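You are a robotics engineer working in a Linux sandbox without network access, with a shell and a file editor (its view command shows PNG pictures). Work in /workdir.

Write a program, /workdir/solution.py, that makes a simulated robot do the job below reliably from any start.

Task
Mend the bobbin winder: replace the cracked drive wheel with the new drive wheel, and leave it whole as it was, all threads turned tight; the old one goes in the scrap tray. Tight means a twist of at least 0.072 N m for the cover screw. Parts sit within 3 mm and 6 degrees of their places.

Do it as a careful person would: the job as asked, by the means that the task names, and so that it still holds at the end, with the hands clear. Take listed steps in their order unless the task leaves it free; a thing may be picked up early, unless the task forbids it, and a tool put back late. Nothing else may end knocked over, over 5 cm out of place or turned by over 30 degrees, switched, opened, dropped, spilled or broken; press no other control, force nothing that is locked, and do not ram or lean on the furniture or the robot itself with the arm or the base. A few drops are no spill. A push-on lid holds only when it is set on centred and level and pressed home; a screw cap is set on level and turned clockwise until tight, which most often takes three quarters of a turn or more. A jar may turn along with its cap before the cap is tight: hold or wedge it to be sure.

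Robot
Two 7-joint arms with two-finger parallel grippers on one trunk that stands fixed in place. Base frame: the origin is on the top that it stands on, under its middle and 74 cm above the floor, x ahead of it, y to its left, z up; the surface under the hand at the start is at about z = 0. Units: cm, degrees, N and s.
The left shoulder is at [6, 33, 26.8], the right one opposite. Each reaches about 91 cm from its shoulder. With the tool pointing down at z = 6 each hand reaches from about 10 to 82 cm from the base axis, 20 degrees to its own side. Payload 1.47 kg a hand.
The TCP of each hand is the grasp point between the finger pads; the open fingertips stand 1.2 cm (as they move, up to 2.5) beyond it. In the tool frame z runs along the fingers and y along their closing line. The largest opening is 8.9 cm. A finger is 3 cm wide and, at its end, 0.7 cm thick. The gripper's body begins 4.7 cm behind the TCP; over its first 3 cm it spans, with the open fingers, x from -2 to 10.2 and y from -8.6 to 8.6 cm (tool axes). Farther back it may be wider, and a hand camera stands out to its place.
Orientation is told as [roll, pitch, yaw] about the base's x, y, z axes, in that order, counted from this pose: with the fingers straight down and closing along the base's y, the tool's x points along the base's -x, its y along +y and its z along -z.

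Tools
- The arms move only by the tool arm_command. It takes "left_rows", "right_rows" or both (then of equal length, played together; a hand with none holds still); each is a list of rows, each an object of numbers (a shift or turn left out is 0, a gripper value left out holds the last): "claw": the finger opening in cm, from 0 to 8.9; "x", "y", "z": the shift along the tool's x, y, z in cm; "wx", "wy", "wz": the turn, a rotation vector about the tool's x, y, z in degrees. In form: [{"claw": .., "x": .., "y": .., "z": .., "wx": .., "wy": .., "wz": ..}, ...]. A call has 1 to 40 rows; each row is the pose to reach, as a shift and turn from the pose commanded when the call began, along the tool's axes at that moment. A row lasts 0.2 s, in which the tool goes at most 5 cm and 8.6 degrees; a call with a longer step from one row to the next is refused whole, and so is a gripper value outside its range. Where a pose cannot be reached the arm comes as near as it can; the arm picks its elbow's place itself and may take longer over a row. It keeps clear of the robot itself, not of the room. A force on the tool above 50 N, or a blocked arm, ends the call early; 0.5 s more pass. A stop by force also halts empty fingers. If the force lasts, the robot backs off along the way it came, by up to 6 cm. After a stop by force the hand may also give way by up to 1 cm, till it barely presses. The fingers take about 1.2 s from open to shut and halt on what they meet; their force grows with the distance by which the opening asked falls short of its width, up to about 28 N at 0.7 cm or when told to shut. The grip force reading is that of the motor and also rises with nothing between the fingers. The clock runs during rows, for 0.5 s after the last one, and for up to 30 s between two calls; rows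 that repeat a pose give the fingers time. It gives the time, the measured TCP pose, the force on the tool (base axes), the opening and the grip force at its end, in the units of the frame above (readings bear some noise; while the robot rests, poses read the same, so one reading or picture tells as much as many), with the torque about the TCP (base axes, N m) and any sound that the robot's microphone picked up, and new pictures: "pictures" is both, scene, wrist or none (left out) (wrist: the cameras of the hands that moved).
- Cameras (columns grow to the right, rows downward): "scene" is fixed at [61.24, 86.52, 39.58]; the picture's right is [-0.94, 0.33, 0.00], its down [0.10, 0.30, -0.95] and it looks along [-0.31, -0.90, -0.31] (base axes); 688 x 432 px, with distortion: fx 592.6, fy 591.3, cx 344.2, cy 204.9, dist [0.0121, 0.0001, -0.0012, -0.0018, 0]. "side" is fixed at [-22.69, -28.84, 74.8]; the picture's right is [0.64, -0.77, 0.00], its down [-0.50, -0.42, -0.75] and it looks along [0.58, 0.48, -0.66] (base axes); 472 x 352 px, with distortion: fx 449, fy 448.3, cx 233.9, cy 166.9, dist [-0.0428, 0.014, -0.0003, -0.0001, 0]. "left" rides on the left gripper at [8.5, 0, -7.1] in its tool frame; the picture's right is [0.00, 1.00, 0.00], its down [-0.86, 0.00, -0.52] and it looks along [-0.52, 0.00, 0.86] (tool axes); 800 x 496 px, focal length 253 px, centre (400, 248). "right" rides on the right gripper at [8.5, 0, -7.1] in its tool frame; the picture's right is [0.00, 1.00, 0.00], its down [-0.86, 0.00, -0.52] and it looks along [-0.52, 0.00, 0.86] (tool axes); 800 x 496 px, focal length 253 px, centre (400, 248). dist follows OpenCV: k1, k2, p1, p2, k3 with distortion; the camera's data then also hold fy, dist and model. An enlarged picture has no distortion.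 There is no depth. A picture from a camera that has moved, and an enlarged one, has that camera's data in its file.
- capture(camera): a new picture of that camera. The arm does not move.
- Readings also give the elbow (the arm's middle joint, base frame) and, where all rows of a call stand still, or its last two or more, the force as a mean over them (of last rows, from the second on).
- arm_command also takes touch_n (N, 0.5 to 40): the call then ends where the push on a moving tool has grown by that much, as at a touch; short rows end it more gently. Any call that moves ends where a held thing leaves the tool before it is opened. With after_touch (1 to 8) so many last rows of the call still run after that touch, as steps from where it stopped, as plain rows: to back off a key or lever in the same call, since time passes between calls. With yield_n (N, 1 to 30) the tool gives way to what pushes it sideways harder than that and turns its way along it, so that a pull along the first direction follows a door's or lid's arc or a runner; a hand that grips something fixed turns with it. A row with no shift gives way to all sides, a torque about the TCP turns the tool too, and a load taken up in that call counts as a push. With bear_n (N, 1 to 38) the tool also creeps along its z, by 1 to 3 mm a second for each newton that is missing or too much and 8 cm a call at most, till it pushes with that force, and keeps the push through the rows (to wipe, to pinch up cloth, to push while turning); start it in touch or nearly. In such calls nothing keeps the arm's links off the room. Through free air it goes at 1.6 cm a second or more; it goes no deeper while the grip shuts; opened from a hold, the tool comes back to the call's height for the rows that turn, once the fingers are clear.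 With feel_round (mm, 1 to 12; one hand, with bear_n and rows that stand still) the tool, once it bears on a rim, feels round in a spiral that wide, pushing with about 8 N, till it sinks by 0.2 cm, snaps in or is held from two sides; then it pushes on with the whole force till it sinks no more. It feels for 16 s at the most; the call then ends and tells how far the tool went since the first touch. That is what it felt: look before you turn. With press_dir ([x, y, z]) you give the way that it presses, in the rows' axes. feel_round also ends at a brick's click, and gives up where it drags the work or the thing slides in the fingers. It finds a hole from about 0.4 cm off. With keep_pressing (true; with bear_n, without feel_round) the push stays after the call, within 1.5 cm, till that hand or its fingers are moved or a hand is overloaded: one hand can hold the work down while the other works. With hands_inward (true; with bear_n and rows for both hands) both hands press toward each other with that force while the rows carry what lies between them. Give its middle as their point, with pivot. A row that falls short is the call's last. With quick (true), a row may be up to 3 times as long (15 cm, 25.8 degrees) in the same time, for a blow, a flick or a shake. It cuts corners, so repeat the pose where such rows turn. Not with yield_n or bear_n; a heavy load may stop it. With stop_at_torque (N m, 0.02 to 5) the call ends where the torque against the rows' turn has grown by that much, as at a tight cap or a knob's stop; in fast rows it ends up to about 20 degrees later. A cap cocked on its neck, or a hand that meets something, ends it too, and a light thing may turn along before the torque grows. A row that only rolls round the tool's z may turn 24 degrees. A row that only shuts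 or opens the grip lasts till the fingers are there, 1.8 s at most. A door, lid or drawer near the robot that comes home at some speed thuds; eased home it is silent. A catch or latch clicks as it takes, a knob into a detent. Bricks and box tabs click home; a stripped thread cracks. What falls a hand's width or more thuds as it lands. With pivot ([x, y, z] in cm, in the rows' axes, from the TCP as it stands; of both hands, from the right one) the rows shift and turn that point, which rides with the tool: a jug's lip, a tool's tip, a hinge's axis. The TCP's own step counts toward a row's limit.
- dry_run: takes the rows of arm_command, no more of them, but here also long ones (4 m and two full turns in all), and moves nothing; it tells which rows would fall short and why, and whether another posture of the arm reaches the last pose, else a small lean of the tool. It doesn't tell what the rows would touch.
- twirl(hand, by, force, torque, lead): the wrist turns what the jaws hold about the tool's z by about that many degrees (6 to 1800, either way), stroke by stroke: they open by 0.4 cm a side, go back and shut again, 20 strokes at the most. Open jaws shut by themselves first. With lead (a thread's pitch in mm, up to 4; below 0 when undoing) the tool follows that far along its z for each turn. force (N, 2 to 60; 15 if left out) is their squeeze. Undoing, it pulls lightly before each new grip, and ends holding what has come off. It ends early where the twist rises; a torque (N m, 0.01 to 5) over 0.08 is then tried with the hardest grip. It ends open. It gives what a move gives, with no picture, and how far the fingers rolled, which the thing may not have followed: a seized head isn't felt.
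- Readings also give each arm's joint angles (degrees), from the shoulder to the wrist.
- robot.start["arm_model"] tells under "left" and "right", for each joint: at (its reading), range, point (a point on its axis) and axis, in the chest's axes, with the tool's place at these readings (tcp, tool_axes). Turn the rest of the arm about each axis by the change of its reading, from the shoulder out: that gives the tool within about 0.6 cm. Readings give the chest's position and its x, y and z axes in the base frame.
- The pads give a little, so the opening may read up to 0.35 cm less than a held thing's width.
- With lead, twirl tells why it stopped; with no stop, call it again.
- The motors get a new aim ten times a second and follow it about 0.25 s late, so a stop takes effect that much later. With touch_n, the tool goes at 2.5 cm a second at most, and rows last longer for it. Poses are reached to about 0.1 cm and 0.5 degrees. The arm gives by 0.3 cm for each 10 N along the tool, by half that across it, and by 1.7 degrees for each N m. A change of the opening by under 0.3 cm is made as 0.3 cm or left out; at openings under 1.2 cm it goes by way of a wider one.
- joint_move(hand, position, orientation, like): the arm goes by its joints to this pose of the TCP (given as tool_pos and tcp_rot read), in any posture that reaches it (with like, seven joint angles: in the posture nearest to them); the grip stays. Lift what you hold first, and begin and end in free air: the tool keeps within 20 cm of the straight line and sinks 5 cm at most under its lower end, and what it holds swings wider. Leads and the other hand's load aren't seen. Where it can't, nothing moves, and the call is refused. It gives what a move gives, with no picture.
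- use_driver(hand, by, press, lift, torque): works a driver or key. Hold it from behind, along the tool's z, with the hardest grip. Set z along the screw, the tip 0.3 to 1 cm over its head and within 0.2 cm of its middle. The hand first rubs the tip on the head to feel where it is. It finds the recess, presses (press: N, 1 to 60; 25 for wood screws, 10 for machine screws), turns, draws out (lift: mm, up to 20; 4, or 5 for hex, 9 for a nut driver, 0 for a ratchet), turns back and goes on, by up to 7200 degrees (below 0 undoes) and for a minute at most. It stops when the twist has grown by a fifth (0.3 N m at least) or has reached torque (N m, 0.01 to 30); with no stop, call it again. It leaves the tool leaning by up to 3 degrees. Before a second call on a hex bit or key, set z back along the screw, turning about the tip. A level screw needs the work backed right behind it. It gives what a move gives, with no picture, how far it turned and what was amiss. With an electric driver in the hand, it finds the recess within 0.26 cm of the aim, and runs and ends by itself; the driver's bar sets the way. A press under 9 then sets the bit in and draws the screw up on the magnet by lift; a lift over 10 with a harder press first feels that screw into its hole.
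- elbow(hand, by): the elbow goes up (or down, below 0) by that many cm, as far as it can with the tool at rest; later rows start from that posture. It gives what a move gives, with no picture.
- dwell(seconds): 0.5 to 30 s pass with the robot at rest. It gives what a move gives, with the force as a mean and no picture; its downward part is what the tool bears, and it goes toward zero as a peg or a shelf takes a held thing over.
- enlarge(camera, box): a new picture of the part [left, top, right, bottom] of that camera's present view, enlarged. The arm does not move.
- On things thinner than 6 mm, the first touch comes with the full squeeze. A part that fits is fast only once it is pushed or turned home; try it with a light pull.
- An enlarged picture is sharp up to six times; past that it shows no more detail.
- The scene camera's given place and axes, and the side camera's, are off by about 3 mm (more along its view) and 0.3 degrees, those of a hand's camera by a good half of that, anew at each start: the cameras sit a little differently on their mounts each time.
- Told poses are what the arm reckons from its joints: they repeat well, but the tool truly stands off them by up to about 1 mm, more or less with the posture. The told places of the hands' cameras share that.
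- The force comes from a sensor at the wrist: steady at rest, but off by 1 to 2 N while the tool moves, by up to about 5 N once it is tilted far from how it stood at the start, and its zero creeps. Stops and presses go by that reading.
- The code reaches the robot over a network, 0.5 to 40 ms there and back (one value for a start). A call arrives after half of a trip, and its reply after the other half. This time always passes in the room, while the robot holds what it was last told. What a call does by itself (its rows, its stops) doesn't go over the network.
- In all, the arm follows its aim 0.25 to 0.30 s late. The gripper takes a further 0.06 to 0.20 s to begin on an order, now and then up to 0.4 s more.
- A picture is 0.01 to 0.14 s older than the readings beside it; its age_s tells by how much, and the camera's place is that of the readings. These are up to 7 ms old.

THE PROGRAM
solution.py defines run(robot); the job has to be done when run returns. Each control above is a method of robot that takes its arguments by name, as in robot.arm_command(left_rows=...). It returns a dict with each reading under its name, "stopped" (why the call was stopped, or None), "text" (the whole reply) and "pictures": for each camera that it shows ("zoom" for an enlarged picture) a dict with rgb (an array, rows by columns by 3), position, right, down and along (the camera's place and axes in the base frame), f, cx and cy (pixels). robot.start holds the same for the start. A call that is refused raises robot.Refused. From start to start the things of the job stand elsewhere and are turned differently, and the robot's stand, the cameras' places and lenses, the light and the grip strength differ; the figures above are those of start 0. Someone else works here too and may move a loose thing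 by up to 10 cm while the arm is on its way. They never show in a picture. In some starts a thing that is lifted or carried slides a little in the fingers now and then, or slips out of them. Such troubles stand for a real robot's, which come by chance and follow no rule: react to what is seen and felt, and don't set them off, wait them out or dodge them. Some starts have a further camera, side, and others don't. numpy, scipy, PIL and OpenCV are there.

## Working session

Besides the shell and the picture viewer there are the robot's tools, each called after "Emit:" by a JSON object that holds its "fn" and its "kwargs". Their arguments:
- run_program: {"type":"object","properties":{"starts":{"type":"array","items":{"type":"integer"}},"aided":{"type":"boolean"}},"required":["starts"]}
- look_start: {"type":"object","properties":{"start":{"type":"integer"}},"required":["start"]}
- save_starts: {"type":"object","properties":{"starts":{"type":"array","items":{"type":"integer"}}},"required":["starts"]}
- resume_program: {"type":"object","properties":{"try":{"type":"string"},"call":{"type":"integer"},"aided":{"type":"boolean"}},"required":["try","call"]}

Start 0 reads:
time_s: 0.0
left_tool_pos: [49.01, 40.58, 30.06]
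left_tcp_rot: [0.0, 0.0, 0.0]
left_ft_force: [0.0, 0.0, -0.1]
left_wrist_torque: [0.0, 0.0, 0.01]
left_width: 8.88
left_finger_force: 0.1
left_joint angles: [-80.2, -19.5, 61.0, 113.4, 17.5, 77.0, 155.3]
left_elbow: [9.31, 24.89, 55.31]
right_tool_pos: [46.29, -1.16, 34.13]
right_tcp_rot: [0.0, 0.0, -0.1]
right_ft_force: [0.0, 0.0, 0.0]
right_wrist_torque: [0.0, -0.01, 0.0]
right_width: 8.88
right_finger_force: 0.0
right_joint angles: [27.6, 7.2, 11.7, 89.8, -1.5, 83.2, -140.5]
right_elbow: [13.29, -27.99, 55.21]
chest position: [0.0, 0.0, 26.8]
chest axes: [[1.0, -0.0002, 0.0], [0.0002, 1.0, 0.0], [0.0, 0.0, 1.0]]
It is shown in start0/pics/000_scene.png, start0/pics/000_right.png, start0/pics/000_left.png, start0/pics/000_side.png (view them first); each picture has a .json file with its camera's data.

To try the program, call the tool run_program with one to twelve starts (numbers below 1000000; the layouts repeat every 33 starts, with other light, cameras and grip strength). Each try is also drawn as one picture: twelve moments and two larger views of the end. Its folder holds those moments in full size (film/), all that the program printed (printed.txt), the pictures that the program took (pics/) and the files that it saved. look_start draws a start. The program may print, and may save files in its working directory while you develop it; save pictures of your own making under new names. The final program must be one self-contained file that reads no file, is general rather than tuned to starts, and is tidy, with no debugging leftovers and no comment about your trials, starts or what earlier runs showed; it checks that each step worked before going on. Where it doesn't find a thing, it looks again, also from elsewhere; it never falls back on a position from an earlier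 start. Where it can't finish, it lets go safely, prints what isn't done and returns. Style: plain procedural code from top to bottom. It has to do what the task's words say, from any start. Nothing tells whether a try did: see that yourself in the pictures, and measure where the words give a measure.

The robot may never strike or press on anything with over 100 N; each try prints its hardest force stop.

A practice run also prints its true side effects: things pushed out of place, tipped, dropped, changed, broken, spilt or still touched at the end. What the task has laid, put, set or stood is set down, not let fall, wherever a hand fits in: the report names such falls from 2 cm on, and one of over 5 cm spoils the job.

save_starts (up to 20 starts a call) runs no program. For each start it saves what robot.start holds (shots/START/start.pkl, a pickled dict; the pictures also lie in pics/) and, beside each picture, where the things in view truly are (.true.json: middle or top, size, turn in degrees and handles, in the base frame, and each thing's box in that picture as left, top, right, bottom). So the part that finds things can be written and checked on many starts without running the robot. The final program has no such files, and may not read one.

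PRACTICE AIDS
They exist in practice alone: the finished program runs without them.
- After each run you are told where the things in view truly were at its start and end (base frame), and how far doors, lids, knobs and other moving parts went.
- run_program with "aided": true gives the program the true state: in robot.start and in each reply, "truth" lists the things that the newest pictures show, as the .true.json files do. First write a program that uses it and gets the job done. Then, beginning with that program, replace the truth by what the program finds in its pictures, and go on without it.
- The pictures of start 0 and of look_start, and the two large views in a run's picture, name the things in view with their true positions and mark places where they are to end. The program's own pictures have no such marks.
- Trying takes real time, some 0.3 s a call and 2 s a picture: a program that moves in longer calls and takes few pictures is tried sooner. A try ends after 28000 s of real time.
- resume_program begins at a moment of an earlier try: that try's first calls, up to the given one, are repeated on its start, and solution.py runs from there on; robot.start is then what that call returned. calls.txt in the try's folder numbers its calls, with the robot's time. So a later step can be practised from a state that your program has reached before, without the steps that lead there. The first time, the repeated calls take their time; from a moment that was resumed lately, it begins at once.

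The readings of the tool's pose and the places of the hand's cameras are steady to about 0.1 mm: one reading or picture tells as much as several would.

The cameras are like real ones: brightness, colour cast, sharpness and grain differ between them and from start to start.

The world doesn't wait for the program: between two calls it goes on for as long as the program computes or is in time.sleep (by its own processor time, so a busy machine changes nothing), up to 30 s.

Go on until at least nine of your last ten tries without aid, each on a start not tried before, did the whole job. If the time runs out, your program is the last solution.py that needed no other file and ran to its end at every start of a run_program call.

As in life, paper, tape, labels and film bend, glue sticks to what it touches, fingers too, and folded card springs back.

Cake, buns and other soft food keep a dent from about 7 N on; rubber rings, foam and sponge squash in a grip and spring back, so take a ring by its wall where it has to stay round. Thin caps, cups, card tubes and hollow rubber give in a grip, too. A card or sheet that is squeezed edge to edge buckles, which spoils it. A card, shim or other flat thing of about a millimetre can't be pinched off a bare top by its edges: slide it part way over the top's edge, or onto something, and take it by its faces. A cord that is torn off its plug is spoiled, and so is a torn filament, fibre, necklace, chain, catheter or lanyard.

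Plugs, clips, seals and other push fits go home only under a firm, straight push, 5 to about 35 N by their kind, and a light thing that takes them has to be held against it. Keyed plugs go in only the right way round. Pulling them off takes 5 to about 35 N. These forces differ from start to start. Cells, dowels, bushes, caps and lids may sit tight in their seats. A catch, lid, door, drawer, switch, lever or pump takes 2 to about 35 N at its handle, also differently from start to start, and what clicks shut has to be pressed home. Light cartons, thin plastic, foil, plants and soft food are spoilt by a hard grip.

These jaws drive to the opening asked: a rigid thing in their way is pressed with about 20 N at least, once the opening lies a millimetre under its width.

```bash
cd /workdir; ls -laR . | head -50; for f in start0/pics/*.json; do echo $f; cat $f; echo; done; nproc; free -g; python3 -c "import cv2, scipy, numpy; print(cv2.__version__, scipy.__version__, numpy.__version__)"
```

```text
.:
total 16
drwxr-xr-x  4 agent agent 4096 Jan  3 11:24 .
drwxr-xr-x 22 root  root  4096 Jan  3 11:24 ..
drwxr-xr-x  2 agent agent 4096 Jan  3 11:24 pics
drwxr-xr-x  3 agent agent 4096 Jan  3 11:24 start0

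./pics:
total 8
drwxr-xr-x 2 agent agent 4096 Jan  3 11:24 .
drwxr-xr-x 4 agent agent 4096 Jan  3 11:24 ..

./start0:
total 12
drwxr-xr-x 3 agent agent 4096 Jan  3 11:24 .
drwxr-xr-x 4 agent agent 4096 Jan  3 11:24 ..
drwxr-xr-x 2 agent agent 4096 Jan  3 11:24 pics

./start0/pics:
total 1648
drwxr-xr-x 2 agent agent   4096 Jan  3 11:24 .
drwxr-xr-x 3 agent agent   4096 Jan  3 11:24 ..
-rw-r--r-- 1 agent agent    192 Jan  1  1970 000_left.json
-rw-r--r-- 1 agent agent 497244 Jan  1  1970 000_left.png
-rw-r--r-- 1 agent agent    194 Jan  1  1970 000_right.json
-rw-r--r-- 1 agent agent 544166 Jan  1  1970 000_right.png
-rw-r--r-- 1 agent agent    271 Jan  1  1970 000_scene.json
-rw-r--r-- 1 agent agent 364573 Jan  1  1970 000_scene.png
-rw-r--r-- 1 agent agent    275 Jan  1  1970 000_side.json
-rw-r--r-- 1 agent agent 248661 Jan  1  1970 000_side.png
start0/pics/000_left.json
{"position": [40.4, 40.58, 37.09], "right": [0.0006, 1.0, 0.0002], "down": [0.8557, -0.0006, 0.5174], "along": [0.5174, -0.0001, -0.8557], "f": 253.2, "cx": 400.0, "cy": 248.0, "age_s": 0.023}
start0/pics/000_right.json
{"position": [37.81, -1.09, 41.41], "right": [0.0007, 1.0, -0.0008], "down": [0.8555, -0.0002, 0.5178], "along": [0.5178, -0.0011, -0.8555], "f": 253.2, "cx": 400.0, "cy": 248.0, "age_s": 0.022}
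start0/pics/000_scene.json
{"position": [61.24, 86.52, 39.58], "right": [-0.9437, 0.3307, 0.0], "down": [0.1037, 0.296, -0.9496], "along": [-0.314, -0.8961, -0.3136], "f": 592.6, "cx": 344.2, "cy": 204.9, "fy": 591.3, "dist": [0.0121, 0.0001, -0.0012, -0.0018, 0], "model": "radial", "age_s": 0.04}
start0/pics/000_side.json
{"position": [-22.69, -28.84, 74.8], "right": [0.6418, -0.7669, 0.0], "down": [-0.5049, -0.4225, -0.7527], "along": [0.5772, 0.4831, -0.6584], "f": 449.0, "cx": 233.9, "cy": 166.9, "fy": 448.3, "dist": [-0.0428, 0.014, -0.0003, -0.0001, 0], "model": "radial", "age_s": 0.022}
2
               total        used        free      shared  buff/cache   available
Mem:               3           0           3           0           0           3
Swap:              0           0           0
4.12.0 1.16.1 2.3.5
```

View /workdir/start0/pics/000_scene.png

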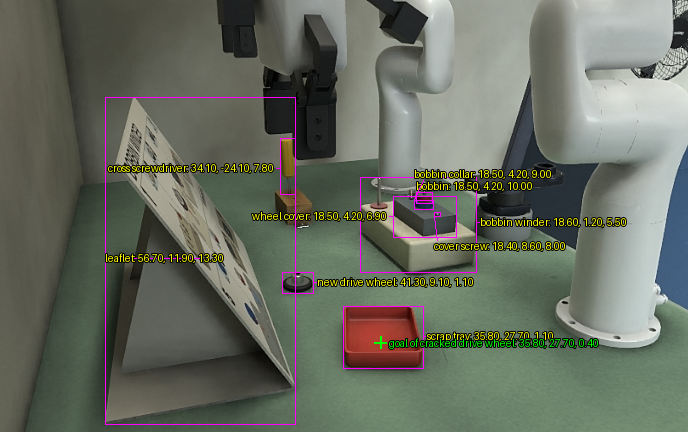

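View /workdir/start0/pics/000_right.png

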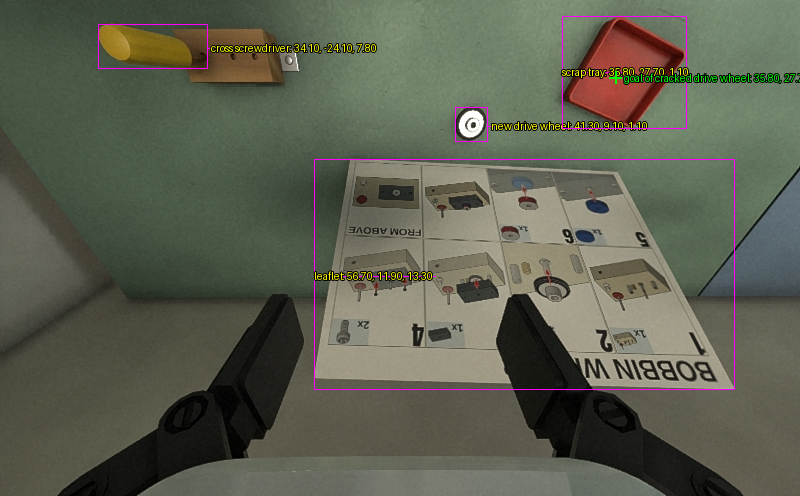

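View /workdir/start0/pics/000_left.png

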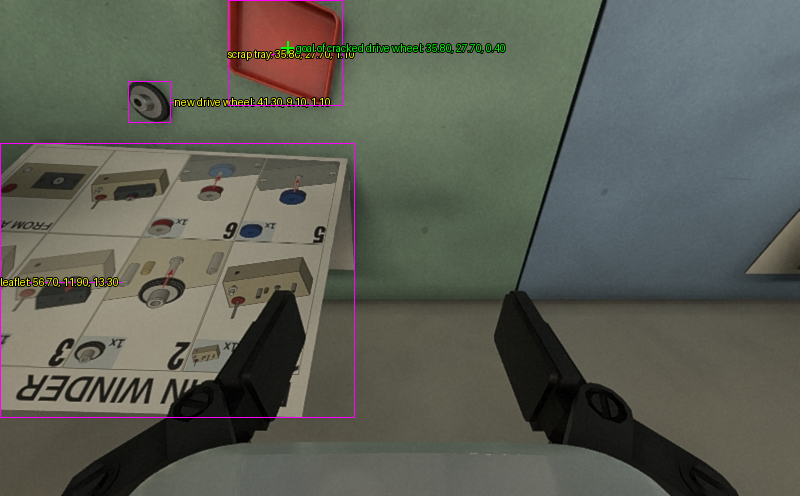

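View /workdir/start0/pics/000_side.png

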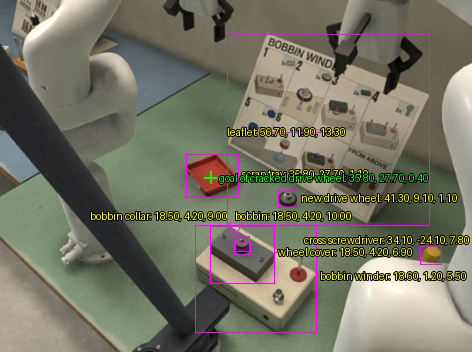

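Emit:
{"fn": "save_starts", "kwargs": {"starts": [0,1,2,3,4,5,6,7,8,9,10,11,12,13,14,15,16,17,18,19]}}

```text
shots/0: start.pkl, pics/000_scene.true.json, pics/000_right.true.json, pics/000_left.true.json, pics/000_side.true.json
shots/1: start.pkl, pics/000_scene.true.json, pics/000_right.true.json, pics/000_left.true.json, pics/000_side.true.json
shots/2: start.pkl, pics/000_scene.true.json, pics/000_right.true.json, pics/000_left.true.json, pics/000_side.true.json
shots/3: start.pkl, pics/000_scene.true.json, pics/000_right.true.json, pics/000_left.true.json, pics/000_side.true.json
shots/4: start.pkl, pics/000_scene.true.json, pics/000_right.true.json, pics/000_left.true.json, pics/000_side.true.json
shots/5: start.pkl, pics/000_scene.true.json, pics/000_right.true.json, pics/000_left.true.json, pics/000_side.true.json
shots/6: start.pkl, pics/000_scene.true.json, pics/000_right.true.json, pics/000_left.true.json, pics/000_side.true.json
shots/7: start.pkl, pics/000_scene.true.json, pics/000_right.true.json, pics/000_left.true.json, pics/000_side.true.json
shots/8: start.pkl, pics/000_scene.true.json, pics/000_right.true.json, pics/000_left.true.json, pics/000_side.true.json
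shots/9: start.pkl, pics/000_scene.true.json, pics/000_right.true.json, pics/000_left.true.json, pics/000_side.true.json
shots/10: start.pkl, pics/000_scene.true.json, pics/000_right.true.json, pics/000_left.true.json, pics/000_side.true.json
shots/11: start.pkl, pics/000_scene.true.json, pics/000_right.true.json, pics/000_left.true.json, pics/000_side.true.json
shots/12: start.pkl, pics/000_scene.true.json, pics/000_right.true.json, pics/000_left.true.json, pics/000_side.true.json
shots/13: start.pkl, pics/000_scene.true.json, pics/000_right.true.json, pics/000_left.true.json, pics/000_side.true.json
shots/14: start.pkl, pics/000_scene.true.json, pics/000_right.true.json, pics/000_left.true.json, pics/000_side.true.json
shots/15: start.pkl, pics/000_scene.true.json, pics/000_right.true.json, pics/000_left.true.json, pics/000_side.true.json
shots/16: start.pkl, pics/000_scene.true.json, pics/000_right.true.json, pics/000_left.true.json, pics/000_side.true.json
start 17: the simulator could not run this start; take another
shots/18: start.pkl, pics/000_scene.true.json, pics/000_right.true.json, pics/000_left.true.json, pics/000_side.true.json
start 19: the simulator could not run this start; take another
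```

Emit:
{"fn": "save_starts", "kwargs": {"starts": [20,21,22,23,24,25,26,27,28,29,30,31,32,50,52]}}

```text
shots/20: start.pkl, pics/000_scene.true.json, pics/000_right.true.json, pics/000_left.true.json, pics/000_side.true.json
shots/21: start.pkl, pics/000_scene.true.json, pics/000_right.true.json, pics/000_left.true.json, pics/000_side.true.json
shots/22: start.pkl, pics/000_scene.true.json, pics/000_right.true.json, pics/000_left.true.json, pics/000_side.true.json
shots/23: start.pkl, pics/000_scene.true.json, pics/000_right.true.json, pics/000_left.true.json, pics/000_side.true.json
shots/24: start.pkl, pics/000_scene.true.json, pics/000_right.true.json, pics/000_left.true.json, pics/000_side.true.json
shots/25: start.pkl, pics/000_scene.true.json, pics/000_right.true.json, pics/000_left.true.json, pics/000_side.true.json
shots/26: start.pkl, pics/000_scene.true.json, pics/000_right.true.json, pics/000_left.true.json, pics/000_side.true.json
shots/27: start.pkl, pics/000_scene.true.json, pics/000_right.true.json, pics/000_left.true.json, pics/000_side.true.json
shots/28: start.pkl, pics/000_scene.true.json, pics/000_right.true.json, pics/000_left.true.json, pics/000_side.true.json
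shots/29: start.pkl, pics/000_scene.true.json, pics/000_right.true.json, pics/000_left.true.json, pics/000_side.true.json
shots/30: start.pkl, pics/000_scene.true.json, pics/000_right.true.json, pics/000_left.true.json, pics/000_side.true.json
shots/31: start.pkl, pics/000_scene.true.json, pics/000_right.true.json, pics/000_left.true.json, pics/000_side.true.json
shots/32: start.pkl, pics/000_scene.true.json, pics/000_right.true.json, pics/000_left.true.json, pics/000_side.true.json
shots/50: start.pkl, pics/000_scene.true.json, pics/000_right.true.json, pics/000_left.true.json, pics/000_side.true.json
start 52: the simulator could not run this start; take another
```

```bash
cd /workdir; ls shots/0 shots/0/pics; cat shots/0/pics/000_scene.true.json; echo; cat shots/0/pics/000_side.true.json; python3 -c "
import pickle
d=pickle.load(open('shots/0/start.pkl','rb'))
for k,v in d.items():
    if k!='pictures': print(k, ':', v)
for k,v in d['pictures'].items():
    print(k, {a:(b if a!='rgb' else b.shape) for a,b in v.items()})
"
```

```text
shots/0:
pics
start.pkl

shots/0/pics:
000_left.json
000_left.png
000_left.true.json
000_right.json
000_right.png
000_right.true.json
000_scene.json
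000_scene.png
000_scene.true.json
000_side.json
000_side.png
000_side.true.json
{"time_s": 0.0, "things": [{"name": "bobbin winder", "centre": [18.6, 1.2, 5.5], "size": [20.0, 12.0, 11.0], "yaw": -88.0, "tilt": 0, "foot_top_z": [0.0, 11.0], "box": [360, 177, 476, 272]}, {"name": "new drive wheel", "centre": [41.3, 9.1, 1.1], "size": [4.4, 4.4, 2.1], "yaw": -4.0, "tilt": 0, "foot_top_z": [0.0, 2.1], "box": [282, 272, 313, 293]}, {"name": "wheel cover", "centre": [18.5, 4.2, 6.9], "size": [10.8, 5.8, 2.9], "yaw": -88.0, "tilt": 0, "foot_top_z": [5.5, 8.4], "box": [393, 196, 456, 237]}, {"name": "bobbin", "centre": [18.5, 4.2, 10.0], "size": [2.6, 2.4, 1.1], "yaw": -88.0, "tilt": 0, "foot_top_z": [9.4, 10.5], "box": [416, 192, 432, 203]}, {"name": "cover screw", "centre": [18.4, 8.6, 8.0], "size": [0.9, 0.9, 1.6], "yaw": -88.0, "tilt": 0, "foot_top_z": [7.2, 8.8], "box": [434, 212, 440, 216]}, {"name": "bobbin collar", "centre": [18.5, 4.2, 9.0], "size": [3.0, 2.9, 0.9], "yaw": -88.0, "tilt": 0, "foot_top_z": [8.5, 9.4], "box": [414, 200, 433, 209]}, {"name": "scrap", "top": [35.8, 27.7, 0.4], "size": [10.4, 8.4], "yaw": -109.0}, {"name": "leaflet", "centre": [56.7, 11.9, 13.3], "size": [42.0, 19.3, 26.5], "yaw": -93.0, "tilt": 0, "foot_top_z": [0.0, 26.5], "box": [105, 97, 295, 424]}, {"name": "scrap tray", "centre": [35.8, 27.7, 1.1], "size": [11.0, 9.0, 2.2], "yaw": -109.0, "tilt": 0, "foot_top_z": [0.0, 2.2], "box": [343, 306, 423, 368]}, {"name": "cross screwdriver", "centre": [34.1, -24.1, 7.8], "size": [2.6, 2.6, 14.6], "yaw": -90.0, "tilt": 1, "foot_top_z": [0.5, 15.1], "box": [280, 138, 295, 194]}]}
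{"time_s": 0.0, "things": [{"name": "bobbin winder", "centre": [18.6, 1.2, 5.5], "size": [20.0, 12.0, 11.0], "yaw": -88.0, "tilt": 0, "foot_top_z": [0.0, 11.0], "box": [195, 225, 316, 332]}, {"name": "new drive wheel", "centre": [41.3, 9.1, 1.1], "size": [4.4, 4.4, 2.1], "yaw": -4.0, "tilt": 0, "foot_top_z": [0.0, 2.1], "box": [278, 191, 297, 207]}, {"name": "wheel cover", "centre": [18.5, 4.2, 6.9], "size": [10.8, 5.8, 2.9], "yaw": -88.0, "tilt": 0, "foot_top_z": [5.5, 8.4], "box": [210, 226, 274, 283]}, {"name": "bobbin", "centre": [18.5, 4.2, 10.0], "size": [2.6, 2.4, 1.1], "yaw": -88.0, "tilt": 0, "foot_top_z": [9.4, 10.5], "box": [235, 236, 249, 251]}, {"name": "cover screw", "centre": [18.4, 8.6, 8.0], "size": [0.9, 0.9, 1.6], "yaw": -88.0, "tilt": 0, "foot_top_z": [7.2, 8.8]}, {"name": "bobbin collar", "centre": [18.5, 4.2, 9.0], "size": [3.0, 2.9, 0.9], "yaw": -88.0, "tilt": 0, "foot_top_z": [8.5, 9.4], "box": [234, 242, 250, 254]}, {"name": "scrap", "top": [35.8, 27.7, 0.4], "size": [10.4, 8.4], "yaw": -109.0}, {"name": "leaflet", "centre": [56.7, 11.9, 13.3], "size": [42.0, 19.3, 26.5], "yaw": -93.0, "tilt": 0, "foot_top_z": [0.0, 26.5], "box": [227, 34, 429, 225]}, {"name": "scrap tray", "centre": [35.8, 27.7, 1.1], "size": [11.0, 9.0, 2.2], "yaw": -109.0, "tilt": 0, "foot_top_z": [0.0, 2.2], "box": [186, 154, 238, 197]}, {"name": "cross screwdriver", "centre": [34.1, -24.1, 7.8], "size": [2.6, 2.6, 14.6], "yaw": -90.0, "tilt": 1, "foot_top_z": [0.5, 15.1], "box": [420, 246, 441, 264]}]}stopped : None
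text : time_s: 0.0
left_tool_pos: [49.01, 40.58, 30.06]
left_tcp_rot: [0.0, 0.0, 0.0]
left_ft_force: [0.0, 0.0, -0.1]
left_wrist_torque: [0.0, 0.0, 0.01]
left_width: 8.88
left_finger_force: 0.1
left_joint angles: [-80.2, -19.5, 61.0, 113.4, 17.5, 77.0, 155.3]
left_elbow: [9.31, 24.89, 55.31]
right_tool_pos: [46.29, -1.16, 34.13]
right_tcp_rot: [0.0, 0.0, -0.1]
right_ft_force: [0.0, 0.0, 0.0]
right_wrist_torque: [0.0, -0.01, 0.0]
right_width: 8.88
right_finger_force: 0.0
right_joint angles: [27.6, 7.2, 11.7, 89.8, -1.5, 83.2, -140.5]
right_elbow: [13.29, -27.99, 55.21]
chest position: [0.0, 0.0, 26.8]
chest axes: [[1.0, -0.0002, 0.0], [0.0002, 1.0, 0.0], [0.0, 0.0, 1.0]]
time_s : 0.0
left_tool_pos : [49.01, 40.58, 30.06]
left_tcp_rot : [0.0, 0.0, 0.0]
left_ft_force : [0.0, 0.0, -0.1]
left_wrist_torque : [0.0, 0.0, 0.01]
left_width : 8.88
left_finger_force : 0.1
left_joint angles : [-80.2, -19.5, 61.0, 113.4, 17.5, 77.0, 155.3]
left_elbow : [9.31, 24.89, 55.31]
right_tool_pos : [46.29, -1.16, 34.13]
right_tcp_rot : [0.0, 0.0, -0.1]
right_ft_force : [0.0, 0.0, 0.0]
right_wrist_torque : [0.0, -0.01, 0.0]
right_width : 8.88
right_finger_force : 0.0
right_joint angles : [27.6, 7.2, 11.7, 89.8, -1.5, 83.2, -140.5]
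right_elbow : [13.29, -27.99, 55.21]
chest position : [0.0, 0.0, 26.8]
chest axes : [[1.0, -0.0002, 0.0], [0.0002, 1.0, 0.0], [0.0, 0.0, 1.0]]
arm_model : {'left': {'at': [-80.19, -19.55, 61.05, 113.38, 17.49, 76.98, 155.31], 'range': [[-175.0, 175.0], [-116.0, 118.0], [-175.0, 175.0], [-3.0, 181.0], [-175.0, 175.0], [-95.0, 178.0], [-175.0, 175.0]], 'point': [[6.0, 33.0, 0.0], [6.0, 33.0, 0.0], [4.33, 23.34, 27.61], [9.26, 24.92, 28.47], [42.07, 37.42, 27.95], [42.07, 37.42, 27.95], [48.98, 40.59, 18.25]], 'axis': [[0.0, 0.0, -1.0], [-0.9854, 0.1705, 0.0], [0.057, 0.3297, -0.9424], [-0.3365, 0.895, 0.2928], [-0.8854, -0.4066, 0.2253], [-0.4173, 0.9088, 0.0], [0.0, 0.0, 1.0]], 'slides': [False, False, False, False, False, False, False], 'tcp': [48.98, 40.59, 3.27], 'tool_axes': [[-1.0, 0.0005, 0.0], [0.0005, 1.0, 0.0], [0.0, 0.0, -1.0]]}, 'right': {'at': [27.64, 7.24, 11.71, 89.76, -1.52, 83.16, -140.51], 'range': [[-175.0, 175.0], [-116.0, 118.0], [-175.0, 175.0], [-3.0, 181.0], [-175.0, 175.0], [-95.0, 178.0], [-175.0, 175.0]], 'point': [[6.0, -33.0, 0.0], [6.0, -33.0, 0.0], [9.27, -31.29, 29.07], [13.3, -27.98, 28.42], [40.4, -5.95, 32.03], [40.4, -5.95, 32.03], [46.28, -1.13, 22.33]], 'axis': [[0.0, 0.0, 1.0], [-0.4639, 0.8859, 0.0], [0.1117, 0.0585, 0.992], [-0.6325, 0.7741, 0.0256], [0.7669, 0.6306, -0.1193], [-0.6352, 0.7724, -0.0008], [0.0005, -0.0007, -1.0]], 'slides': [False, False, False, False, False, False, False], 'tcp': [46.28, -1.14, 7.35], 'tool_axes': [[-1.0, 0.0011, -0.0005], [0.0011, 1.0, -0.0007], [0.0005, -0.0007, -1.0]]}}
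scene {'position': array([61.24, 86.52, 39.58]), 'right': array([-0.9437,  0.3307,  0.    ]), 'down': array([ 0.1037,  0.296 , -0.9496]), 'along': array([-0.314 , -0.8961, -0.3136]), 'f': 592.6, 'cx': 344.2, 'cy': 204.9, 'fy': 591.3, 'dist': array([ 0.0121,  0.0001, -0.0012, -0.0018,  0.    ]), 'model': 'radial', 'age_s': 0.04, 'rgb': (432, 688, 3)}
right {'position': array([37.81, -1.09, 41.41]), 'right': array([ 7.e-04,  1.e+00, -8.e-04]), 'down': array([ 8.555e-01, -2.000e-04,  5.178e-01]), 'along': array([ 0.5178, -0.0011, -0.8555]), 'f': 253.2, 'cx': 400.0, 'cy': 248.0, 'age_s': 0.022, 'rgb': (496, 800, 3)}
left {'position': array([40.4 , 40.58, 37.09]), 'right': array([6.e-04, 1.e+00, 2.e-04]), 'down': array([ 8.557e-01, -6.000e-04,  5.174e-01]), 'along': array([ 5.174e-01, -1.000e-04, -8.557e-01]), 'f': 253.2, 'cx': 400.0, 'cy': 248.0, 'age_s': 0.023, 'rgb': (496, 800, 3)}
side {'position': array([-22.69, -28.84,  74.8 ]), 'right': array([ 0.6418, -0.7669,  0.    ]), 'down': array([-0.5049, -0.4225, -0.7527]), 'along': array([ 0.5772,  0.4831, -0.6584]), 'f': 449.0, 'cx': 233.9, 'cy': 166.9, 'fy': 448.3, 'dist': array([-0.0428,  0.014 , -0.0003, -0.0001,  0.    ]), 'model': 'radial', 'age_s': 0.022, 'rgb': (352, 472, 3)}
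```

```bash
cd /workdir; cat > survey.py <<'E'
import json,glob,pickle,os
for s in sorted(int(x) for x in os.listdir('shots')):
    T={}
    for f in glob.glob(f'shots/{s}/pics/*.true.json'):
        for t in json.load(open(f))['things']:
            T[t['name']]=t
    if not os.path.exists(f'shots/{s}/start.pkl'): continue
    d=pickle.load(open(f'shots/{s}/start.pkl','rb'))
    print('==',s,list(d['pictures']),d['left_tool_pos'],d['right_tool_pos'],d['chest position'],d['pictures']['scene']['position'])
    for n,t in T.items():
        print('    ',n,t.get('centre',t.get('top')),t['size'],t['yaw'])
E
python3 survey.py > survey.txt; head -130 survey.txt
```

```text
== 0 ['scene', 'right', 'left', 'side'] [49.01, 40.58, 30.06] [46.29, -1.16, 34.13] [0.0, 0.0, 26.8] [61.24 86.52 39.58]
     bobbin winder [18.6, 1.2, 5.5] [20.0, 12.0, 11.0] -88.0
     new drive wheel [41.3, 9.1, 1.1] [4.4, 4.4, 2.1] -4.0
     wheel cover [18.5, 4.2, 6.9] [10.8, 5.8, 2.9] -88.0
     bobbin [18.5, 4.2, 10.0] [2.6, 2.4, 1.1] -88.0
     cover screw [18.4, 8.6, 8.0] [0.9, 0.9, 1.6] -88.0
     bobbin collar [18.5, 4.2, 9.0] [3.0, 2.9, 0.9] -88.0
     scrap [35.8, 27.7, 0.4] [10.4, 8.4] -109.0
     leaflet [56.7, 11.9, 13.3] [42.0, 19.3, 26.5] -93.0
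     scrap tray [35.8, 27.7, 1.1] [11.0, 9.0, 2.2] -109.0
     cross screwdriver [34.1, -24.1, 7.8] [2.6, 2.6, 14.6] -90.0
== 1 ['scene', 'right', 'left', 'side'] [45.46, -9.01, 28.12] [38.78, -51.06, 34.9] [0.01, -0.01, 26.8] [-44.71   3.41  46.99]
     bobbin winder [31.4, -21.0, 5.5] [20.0, 12.0, 11.0] -55.0
     new drive wheel [36.6, -41.3, 1.1] [4.4, 4.4, 2.1] -155.0
     wheel cover [29.7, -18.5, 6.9] [10.8, 5.8, 2.9] -55.0
     bobbin [29.7, -18.5, 10.0] [2.6, 2.4, 1.1] -55.0
     cover screw [32.2, -22.1, 8.0] [0.9, 0.9, 1.6] -55.0
     bobbin collar [29.7, -18.5, 9.0] [3.0, 2.9, 0.9] -55.0
     scrap [11.2, -7.8, 0.4] [10.4, 8.4] -83.0
     leaflet [57.1, -1.5, 13.3] [42.0, 19.3, 26.5] -51.0
     cross screwdriver [53.9, -33.4, 7.8] [2.6, 2.6, 14.6] -47.0
     scrap tray [11.2, -7.8, 1.1] [11.0, 9.0, 2.2] -83.0
== 2 ['scene', 'right', 'left', 'side'] [38.47, -7.46, 36.23] [39.29, -50.61, 30.45] [0.0, -0.01, 26.81] [-54.61 -16.28  49.46]
     bobbin winder [14.2, -17.8, 5.5] [20.0, 12.0, 11.0] -50.0
     new drive wheel [24.4, -4.5, 1.1] [4.4, 4.4, 2.1] -119.0
     wheel cover [12.2, -15.5, 6.9] [10.8, 5.8, 2.9] -50.0
     bobbin [12.2, -15.5, 10.0] [2.6, 2.4, 1.1] -50.0
     cover screw [15.1, -18.9, 8.0] [0.9, 0.9, 1.6] -50.0
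     bobbin collar [12.2, -15.5, 9.0] [3.0, 2.9, 0.9] -50.0
     scrap [16.5, 3.5, 0.4] [10.4, 8.4] -30.0
     cross screwdriver [49.2, -31.6, 7.8] [2.6, 2.6, 14.6] -45.0
     leaflet [49.7, 3.1, 13.3] [42.0, 19.3, 26.5] -35.0
     scrap tray [16.5, 3.5, 1.1] [11.0, 9.0, 2.2] -30.0
== 3 ['scene', 'right', 'left', 'side'] [46.31, -0.38, 36.2] [46.16, -44.63, 34.39] [0.02, 0.0, 26.81] [-42.9  -15.94  51.73]
     bobbin winder [31.3, -11.2, 5.5] [20.0, 12.0, 11.0] -47.0
     new drive wheel [28.4, -32.7, 1.1] [4.4, 4.4, 2.1] 72.0
     wheel cover [29.2, -9.0, 6.9] [10.8, 5.8, 2.9] -47.0
     bobbin [29.2, -9.0, 10.0] [2.6, 2.4, 1.1] -47.0
     cover screw [32.2, -12.3, 8.0] [0.9, 0.9, 1.6] -47.0
     bobbin collar [29.2, -9.0, 9.0] [3.0, 2.9, 0.9] -47.0
     scrap [15.6, -16.6, 0.4] [10.4, 8.4] -53.0
     cross screwdriver [51.9, -30.0, 7.8] [2.6, 2.6, 14.6] -41.0
     leaflet [51.2, 4.9, 13.3] [42.0, 19.3, 26.5] -44.0
== 4 ['scene', 'right', 'left', 'side'] [46.25, -0.82, 31.52] [32.75, -43.79, 27.89] [0.0, 0.0, 26.79] [27.56 -1.12 97.1 ]
     bobbin winder [26.6, -24.9, 5.5] [20.0, 12.0, 11.0] 7.0
     new drive wheel [43.4, -45.5, 1.1] [4.4, 4.4, 2.1] -72.0
     wheel cover [23.6, -25.3, 6.9] [10.8, 5.8, 2.9] 7.0
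     bobbin [23.6, -25.3, 10.0] [2.6, 2.4, 1.1] 7.0
     cover screw [28.0, -24.7, 8.0] [0.9, 0.9, 1.6] 7.0
     bobbin collar [23.6, -25.3, 9.0] [3.0, 2.9, 0.9] 7.0
     scrap [12.9, -6.0, 0.4] [10.4, 8.4] -13.0
     leaflet [51.4, -1.7, 13.3] [42.0, 19.3, 26.5] -37.0
     cross screwdriver [57.4, -30.6, 7.8] [2.6, 2.6, 14.6] -41.0
== 5 ['scene', 'right', 'left', 'side'] [46.23, 1.56, 31.29] [41.47, -51.19, 29.97] [-0.01, 0.0, 26.8] [ 13.72 -98.    51.18]
     bobbin winder [29.6, -14.6, 5.5] [20.0, 12.0, 11.0] -23.0
     new drive wheel [12.5, -40.7, 1.1] [4.4, 4.4, 2.1] 105.0
     wheel cover [26.9, -13.5, 6.9] [10.8, 5.8, 2.9] -23.0
     bobbin [26.9, -13.5, 10.0] [2.6, 2.4, 1.1] -23.0
     cover screw [30.9, -15.2, 8.0] [0.9, 0.9, 1.6] -23.0
     bobbin collar [26.9, -13.5, 9.0] [3.0, 2.9, 0.9] -23.0
     scrap [18.8, 5.2, 0.4] [10.4, 8.4] -63.0
     leaflet [51.2, -0.8, 13.3] [42.0, 19.3, 26.5] -58.0
     cross screwdriver [44.9, -35.2, 7.8] [2.6, 2.6, 14.6] -52.0
     scrap tray [18.8, 5.2, 1.1] [11.0, 9.0, 2.2] -63.0
== 6 ['scene', 'right', 'left', 'side'] [38.9, -4.54, 33.13] [29.3, -41.21, 27.1] [0.0, 0.01, 26.8] [-111.36   30.34   61.63]
     bobbin winder [31.5, -20.8, 5.5] [20.0, 12.0, 11.0] -6.0
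     new drive wheel [36.5, -39.7, 1.1] [4.4, 4.4, 2.1] -48.0
     wheel cover [28.5, -20.5, 6.9] [10.8, 5.8, 2.9] -6.0
     bobbin [28.5, -20.5, 10.0] [2.6, 2.4, 1.1] -6.0
     cover screw [32.9, -21.0, 8.0] [0.9, 0.9, 1.6] -6.0
     bobbin collar [28.5, -20.5, 9.0] [3.0, 2.9, 0.9] -6.0
     scrap [31.4, 3.1, 0.4] [10.4, 8.4] -20.0
     leaflet [58.2, 4.4, 13.3] [42.0, 19.3, 26.5] -38.0
     scrap tray [31.4, 3.1, 1.1] [11.0, 9.0, 2.2] -20.0
     cross screwdriver [59.7, -30.0, 7.8] [2.6, 2.6, 14.6] -39.0
== 7 ['scene', 'right', 'left', 'side'] [46.23, -2.17, 28.96] [40.8, -47.35, 30.73] [0.0, 0.01, 26.8] [-45.7  -22.13  45.51]
     bobbin winder [34.6, -14.1, 5.5] [20.0, 12.0, 11.0] -24.0
     new drive wheel [26.5, -37.1, 1.1] [4.4, 4.4, 2.1] -106.0
     wheel cover [31.9, -12.9, 6.9] [10.8, 5.8, 2.9] -24.0
     bobbin [31.9, -12.9, 10.0] [2.6, 2.4, 1.1] -24.0
     cover screw [35.9, -14.7, 8.0] [0.9, 0.9, 1.6] -24.0
     bobbin collar [31.9, -12.9, 9.0] [3.0, 2.9, 0.9] -24.0
     scrap [15.3, -1.0, 0.4] [10.4, 8.4] -49.0
     leaflet [54.8, -2.1, 13.3] [42.0, 19.3, 26.5] -44.0
     cross screwdriver [52.8, -33.6, 7.8] [2.6, 2.6, 14.6] -51.0
     scrap tray [15.3, -1.0, 1.1] [11.0, 9.0, 2.2] -49.0
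== 8 ['scene', 'right', 'left', 'side'] [38.66, -6.34, 31.37] [54.96, -33.0, 31.36] [0.0, 0.0, 26.82] [ 19.24 -31.1   97.96]
     bobbin winder [34.6, -17.0, 5.5] [20.0, 12.0, 11.0] -3.0
     new drive wheel [38.2, -45.8, 1.1] [4.4, 4.4, 2.1] 40.0
     wheel cover [31.6, -16.8, 6.9] [10.8, 5.8, 2.9] -3.0
     bobbin [31.6, -16.8, 10.0] [2.6, 2.4, 1.1] -3.0
     cover screw [36.0, -17.0, 8.0] [0.9, 0.9, 1.6] -3.0
     bobbin collar [31.6, -16.8, 9.0] [3.0, 2.9, 0.9] -3.0
     scrap [16.9, -3.8, 0.4] [10.4, 8.4] -58.0
     cross screwdriver [51.2, -29.6, 7.8] [2.6, 2.6, 14.6] -42.0
     leaflet [47.0, 11.9, 13.3] [42.0, 19.3, 26.5] -39.0
     scrap tray [16.9, -3.8, 1.1] [11.0, 9.0, 2.2] -58.0
== 9 ['scene', 'right', 'left', 'side'] [38.79, -5.37, 27.92] [38.31, -40.9, 30.78] [-0.01, -0.0, 26.8] [-49.69   2.1   34.39]
     bobbin winder [20.2, -21.0, 5.5] [20.0, 12.0, 11.0] -74.0
     new drive wheel [32.8, -12.4, 1.1] [4.4, 4.4, 2.1] 27.0
     wheel cover [19.3, -18.1, 6.9] [10.8, 5.8, 2.9] -74.0
     bobbin [19.3, -18.1, 10.0] [2.6, 2.4, 1.1] -74.0
     cover screw [20.5, -22.3, 8.0] [0.9, 0.9, 1.6] -74.0
     bobbin collar [19.3, -18.1, 9.0] [3.0, 2.9, 0.9] -74.0
     scrap [28.2, 1.5, 0.4] [10.4, 8.4] 137.0
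     leaflet [57.4, -1.3, 13.3] [42.0, 19.3, 26.5] -49.0
     cross screwdriver [52.0, -28.2, 7.8] [2.6, 2.6, 14.6] -45.0
     scrap tray [28.2, 1.5, 1.1] [11.0, 9.0, 2.2] 137.0
== 10 ['scene', 'right', 'left', 'side'] [46.28, -1.43, 34.29] [43.27, -47.11, 32.56] [0.01, -0.01, 26.81] [-44.57   4.91  44.8 ]
     bobbin winder [17.1, -19.7, 5.5] [20.0, 12.0, 11.0] -49.0
     new drive wheel [42.1, -38.2, 1.1] [4.4, 4.4, 2.1] -156.0
     wheel cover [15.1, -17.5, 6.9] [10.8, 5.8, 2.9] -49.0
     bobbin [15.1, -17.5, 10.0] [2.6, 2.4, 1.1] -49.0
     cover screw [18.0, -20.8, 8.0] [0.9, 0.9, 1.6] -49.0
     bobbin collar [15.1, -17.5, 9.0] [3.0, 2.9, 0.9] -49.0
     scrap [24.1, -5.8, 0.4] [10.4, 8.4] -30.0
     leaflet [50.7, 2.9, 13.3] [42.0, 19.3, 26.5] -59.0
     cross screwdriver [54.9, -30.6, 7.8] [2.6, 2.6, 14.6] -40.0
     scrap tray [24.1, -5.8, 1.1] [11.0, 9.0, 2.2] -30.0
== 11 ['scene', 'right', 'left', 'side'] [46.28, -1.04, 29.82] [37.38, -52.1, 29.93] [0.01, 0.01, 26.79] [-40.15 -15.47  51.37]
     bobbin winder [37.0, -19.7, 5.5] [20.0, 12.0, 11.0] -36.0
     new drive wheel [47.0, -39.3, 1.1] [4.4, 4.4, 2.1] 64.0
     wheel cover [34.6, -18.0, 6.9] [10.8, 5.8, 2.9] -36.0
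     bobbin [34.6, -18.0, 10.0] [2.6, 2.4, 1.1] -36.0
     cover screw [38.2, -20.6, 8.0] [0.9, 0.9, 1.6] -36.0
     bobbin collar [34.6, -18.0, 9.0] [3.0, 2.9, 0.9] -36.0
     scrap [19.2, -4.5, 0.4] [10.4, 8.4] -66.0
     leaflet [48.9, -2.3, 13.3] [42.0, 19.3, 26.5] -34.0
     cross screwdriver [53.9, -29.1, 7.8] [2.6, 2.6, 14.6] -40.0
     scrap tray [19.2, -4.5, 1.1] [11.0, 9.0, 2.2] -66.0
```

```bash
cd /workdir; mkdir -p v; python3 -c "
import pickle,cv2,numpy as np,os
S=sorted(int(x) for x in os.listdir('shots') if os.path.exists(f'shots/{x}/start.pkl'))
ims=[]
for s in S:
    d=pickle.load(open(f'shots/{s}/start.pkl','rb'))
    im=cv2.cvtColor(d['pictures']['scene']['rgb'],cv2.COLOR_RGB2BGR)
    im=cv2.resize(im,(516,324),interpolation=cv2.INTER_AREA)
    cv2.putText(im,str(s),(5,25),0,0.9,(0,255,255),2)
    ims.append(im)
while len(ims)%12: ims.append(ims[0]*0)
for k in range(len(ims)//12):
    cv2.imwrite(f'v/scene{k}.png',np.vstack([np.hstack(ims[k*12+r*3:k*12+r*3+3]) for r in range(4)]))
print(S)
"
```

```text
[0, 1, 2, 3, 4, 5, 6, 7, 8, 9, 10, 11, 12, 13, 14, 15, 16, 18, 20, 21, 22, 23, 24, 25, 26, 27, 28, 29, 30, 31, 32, 50]
```

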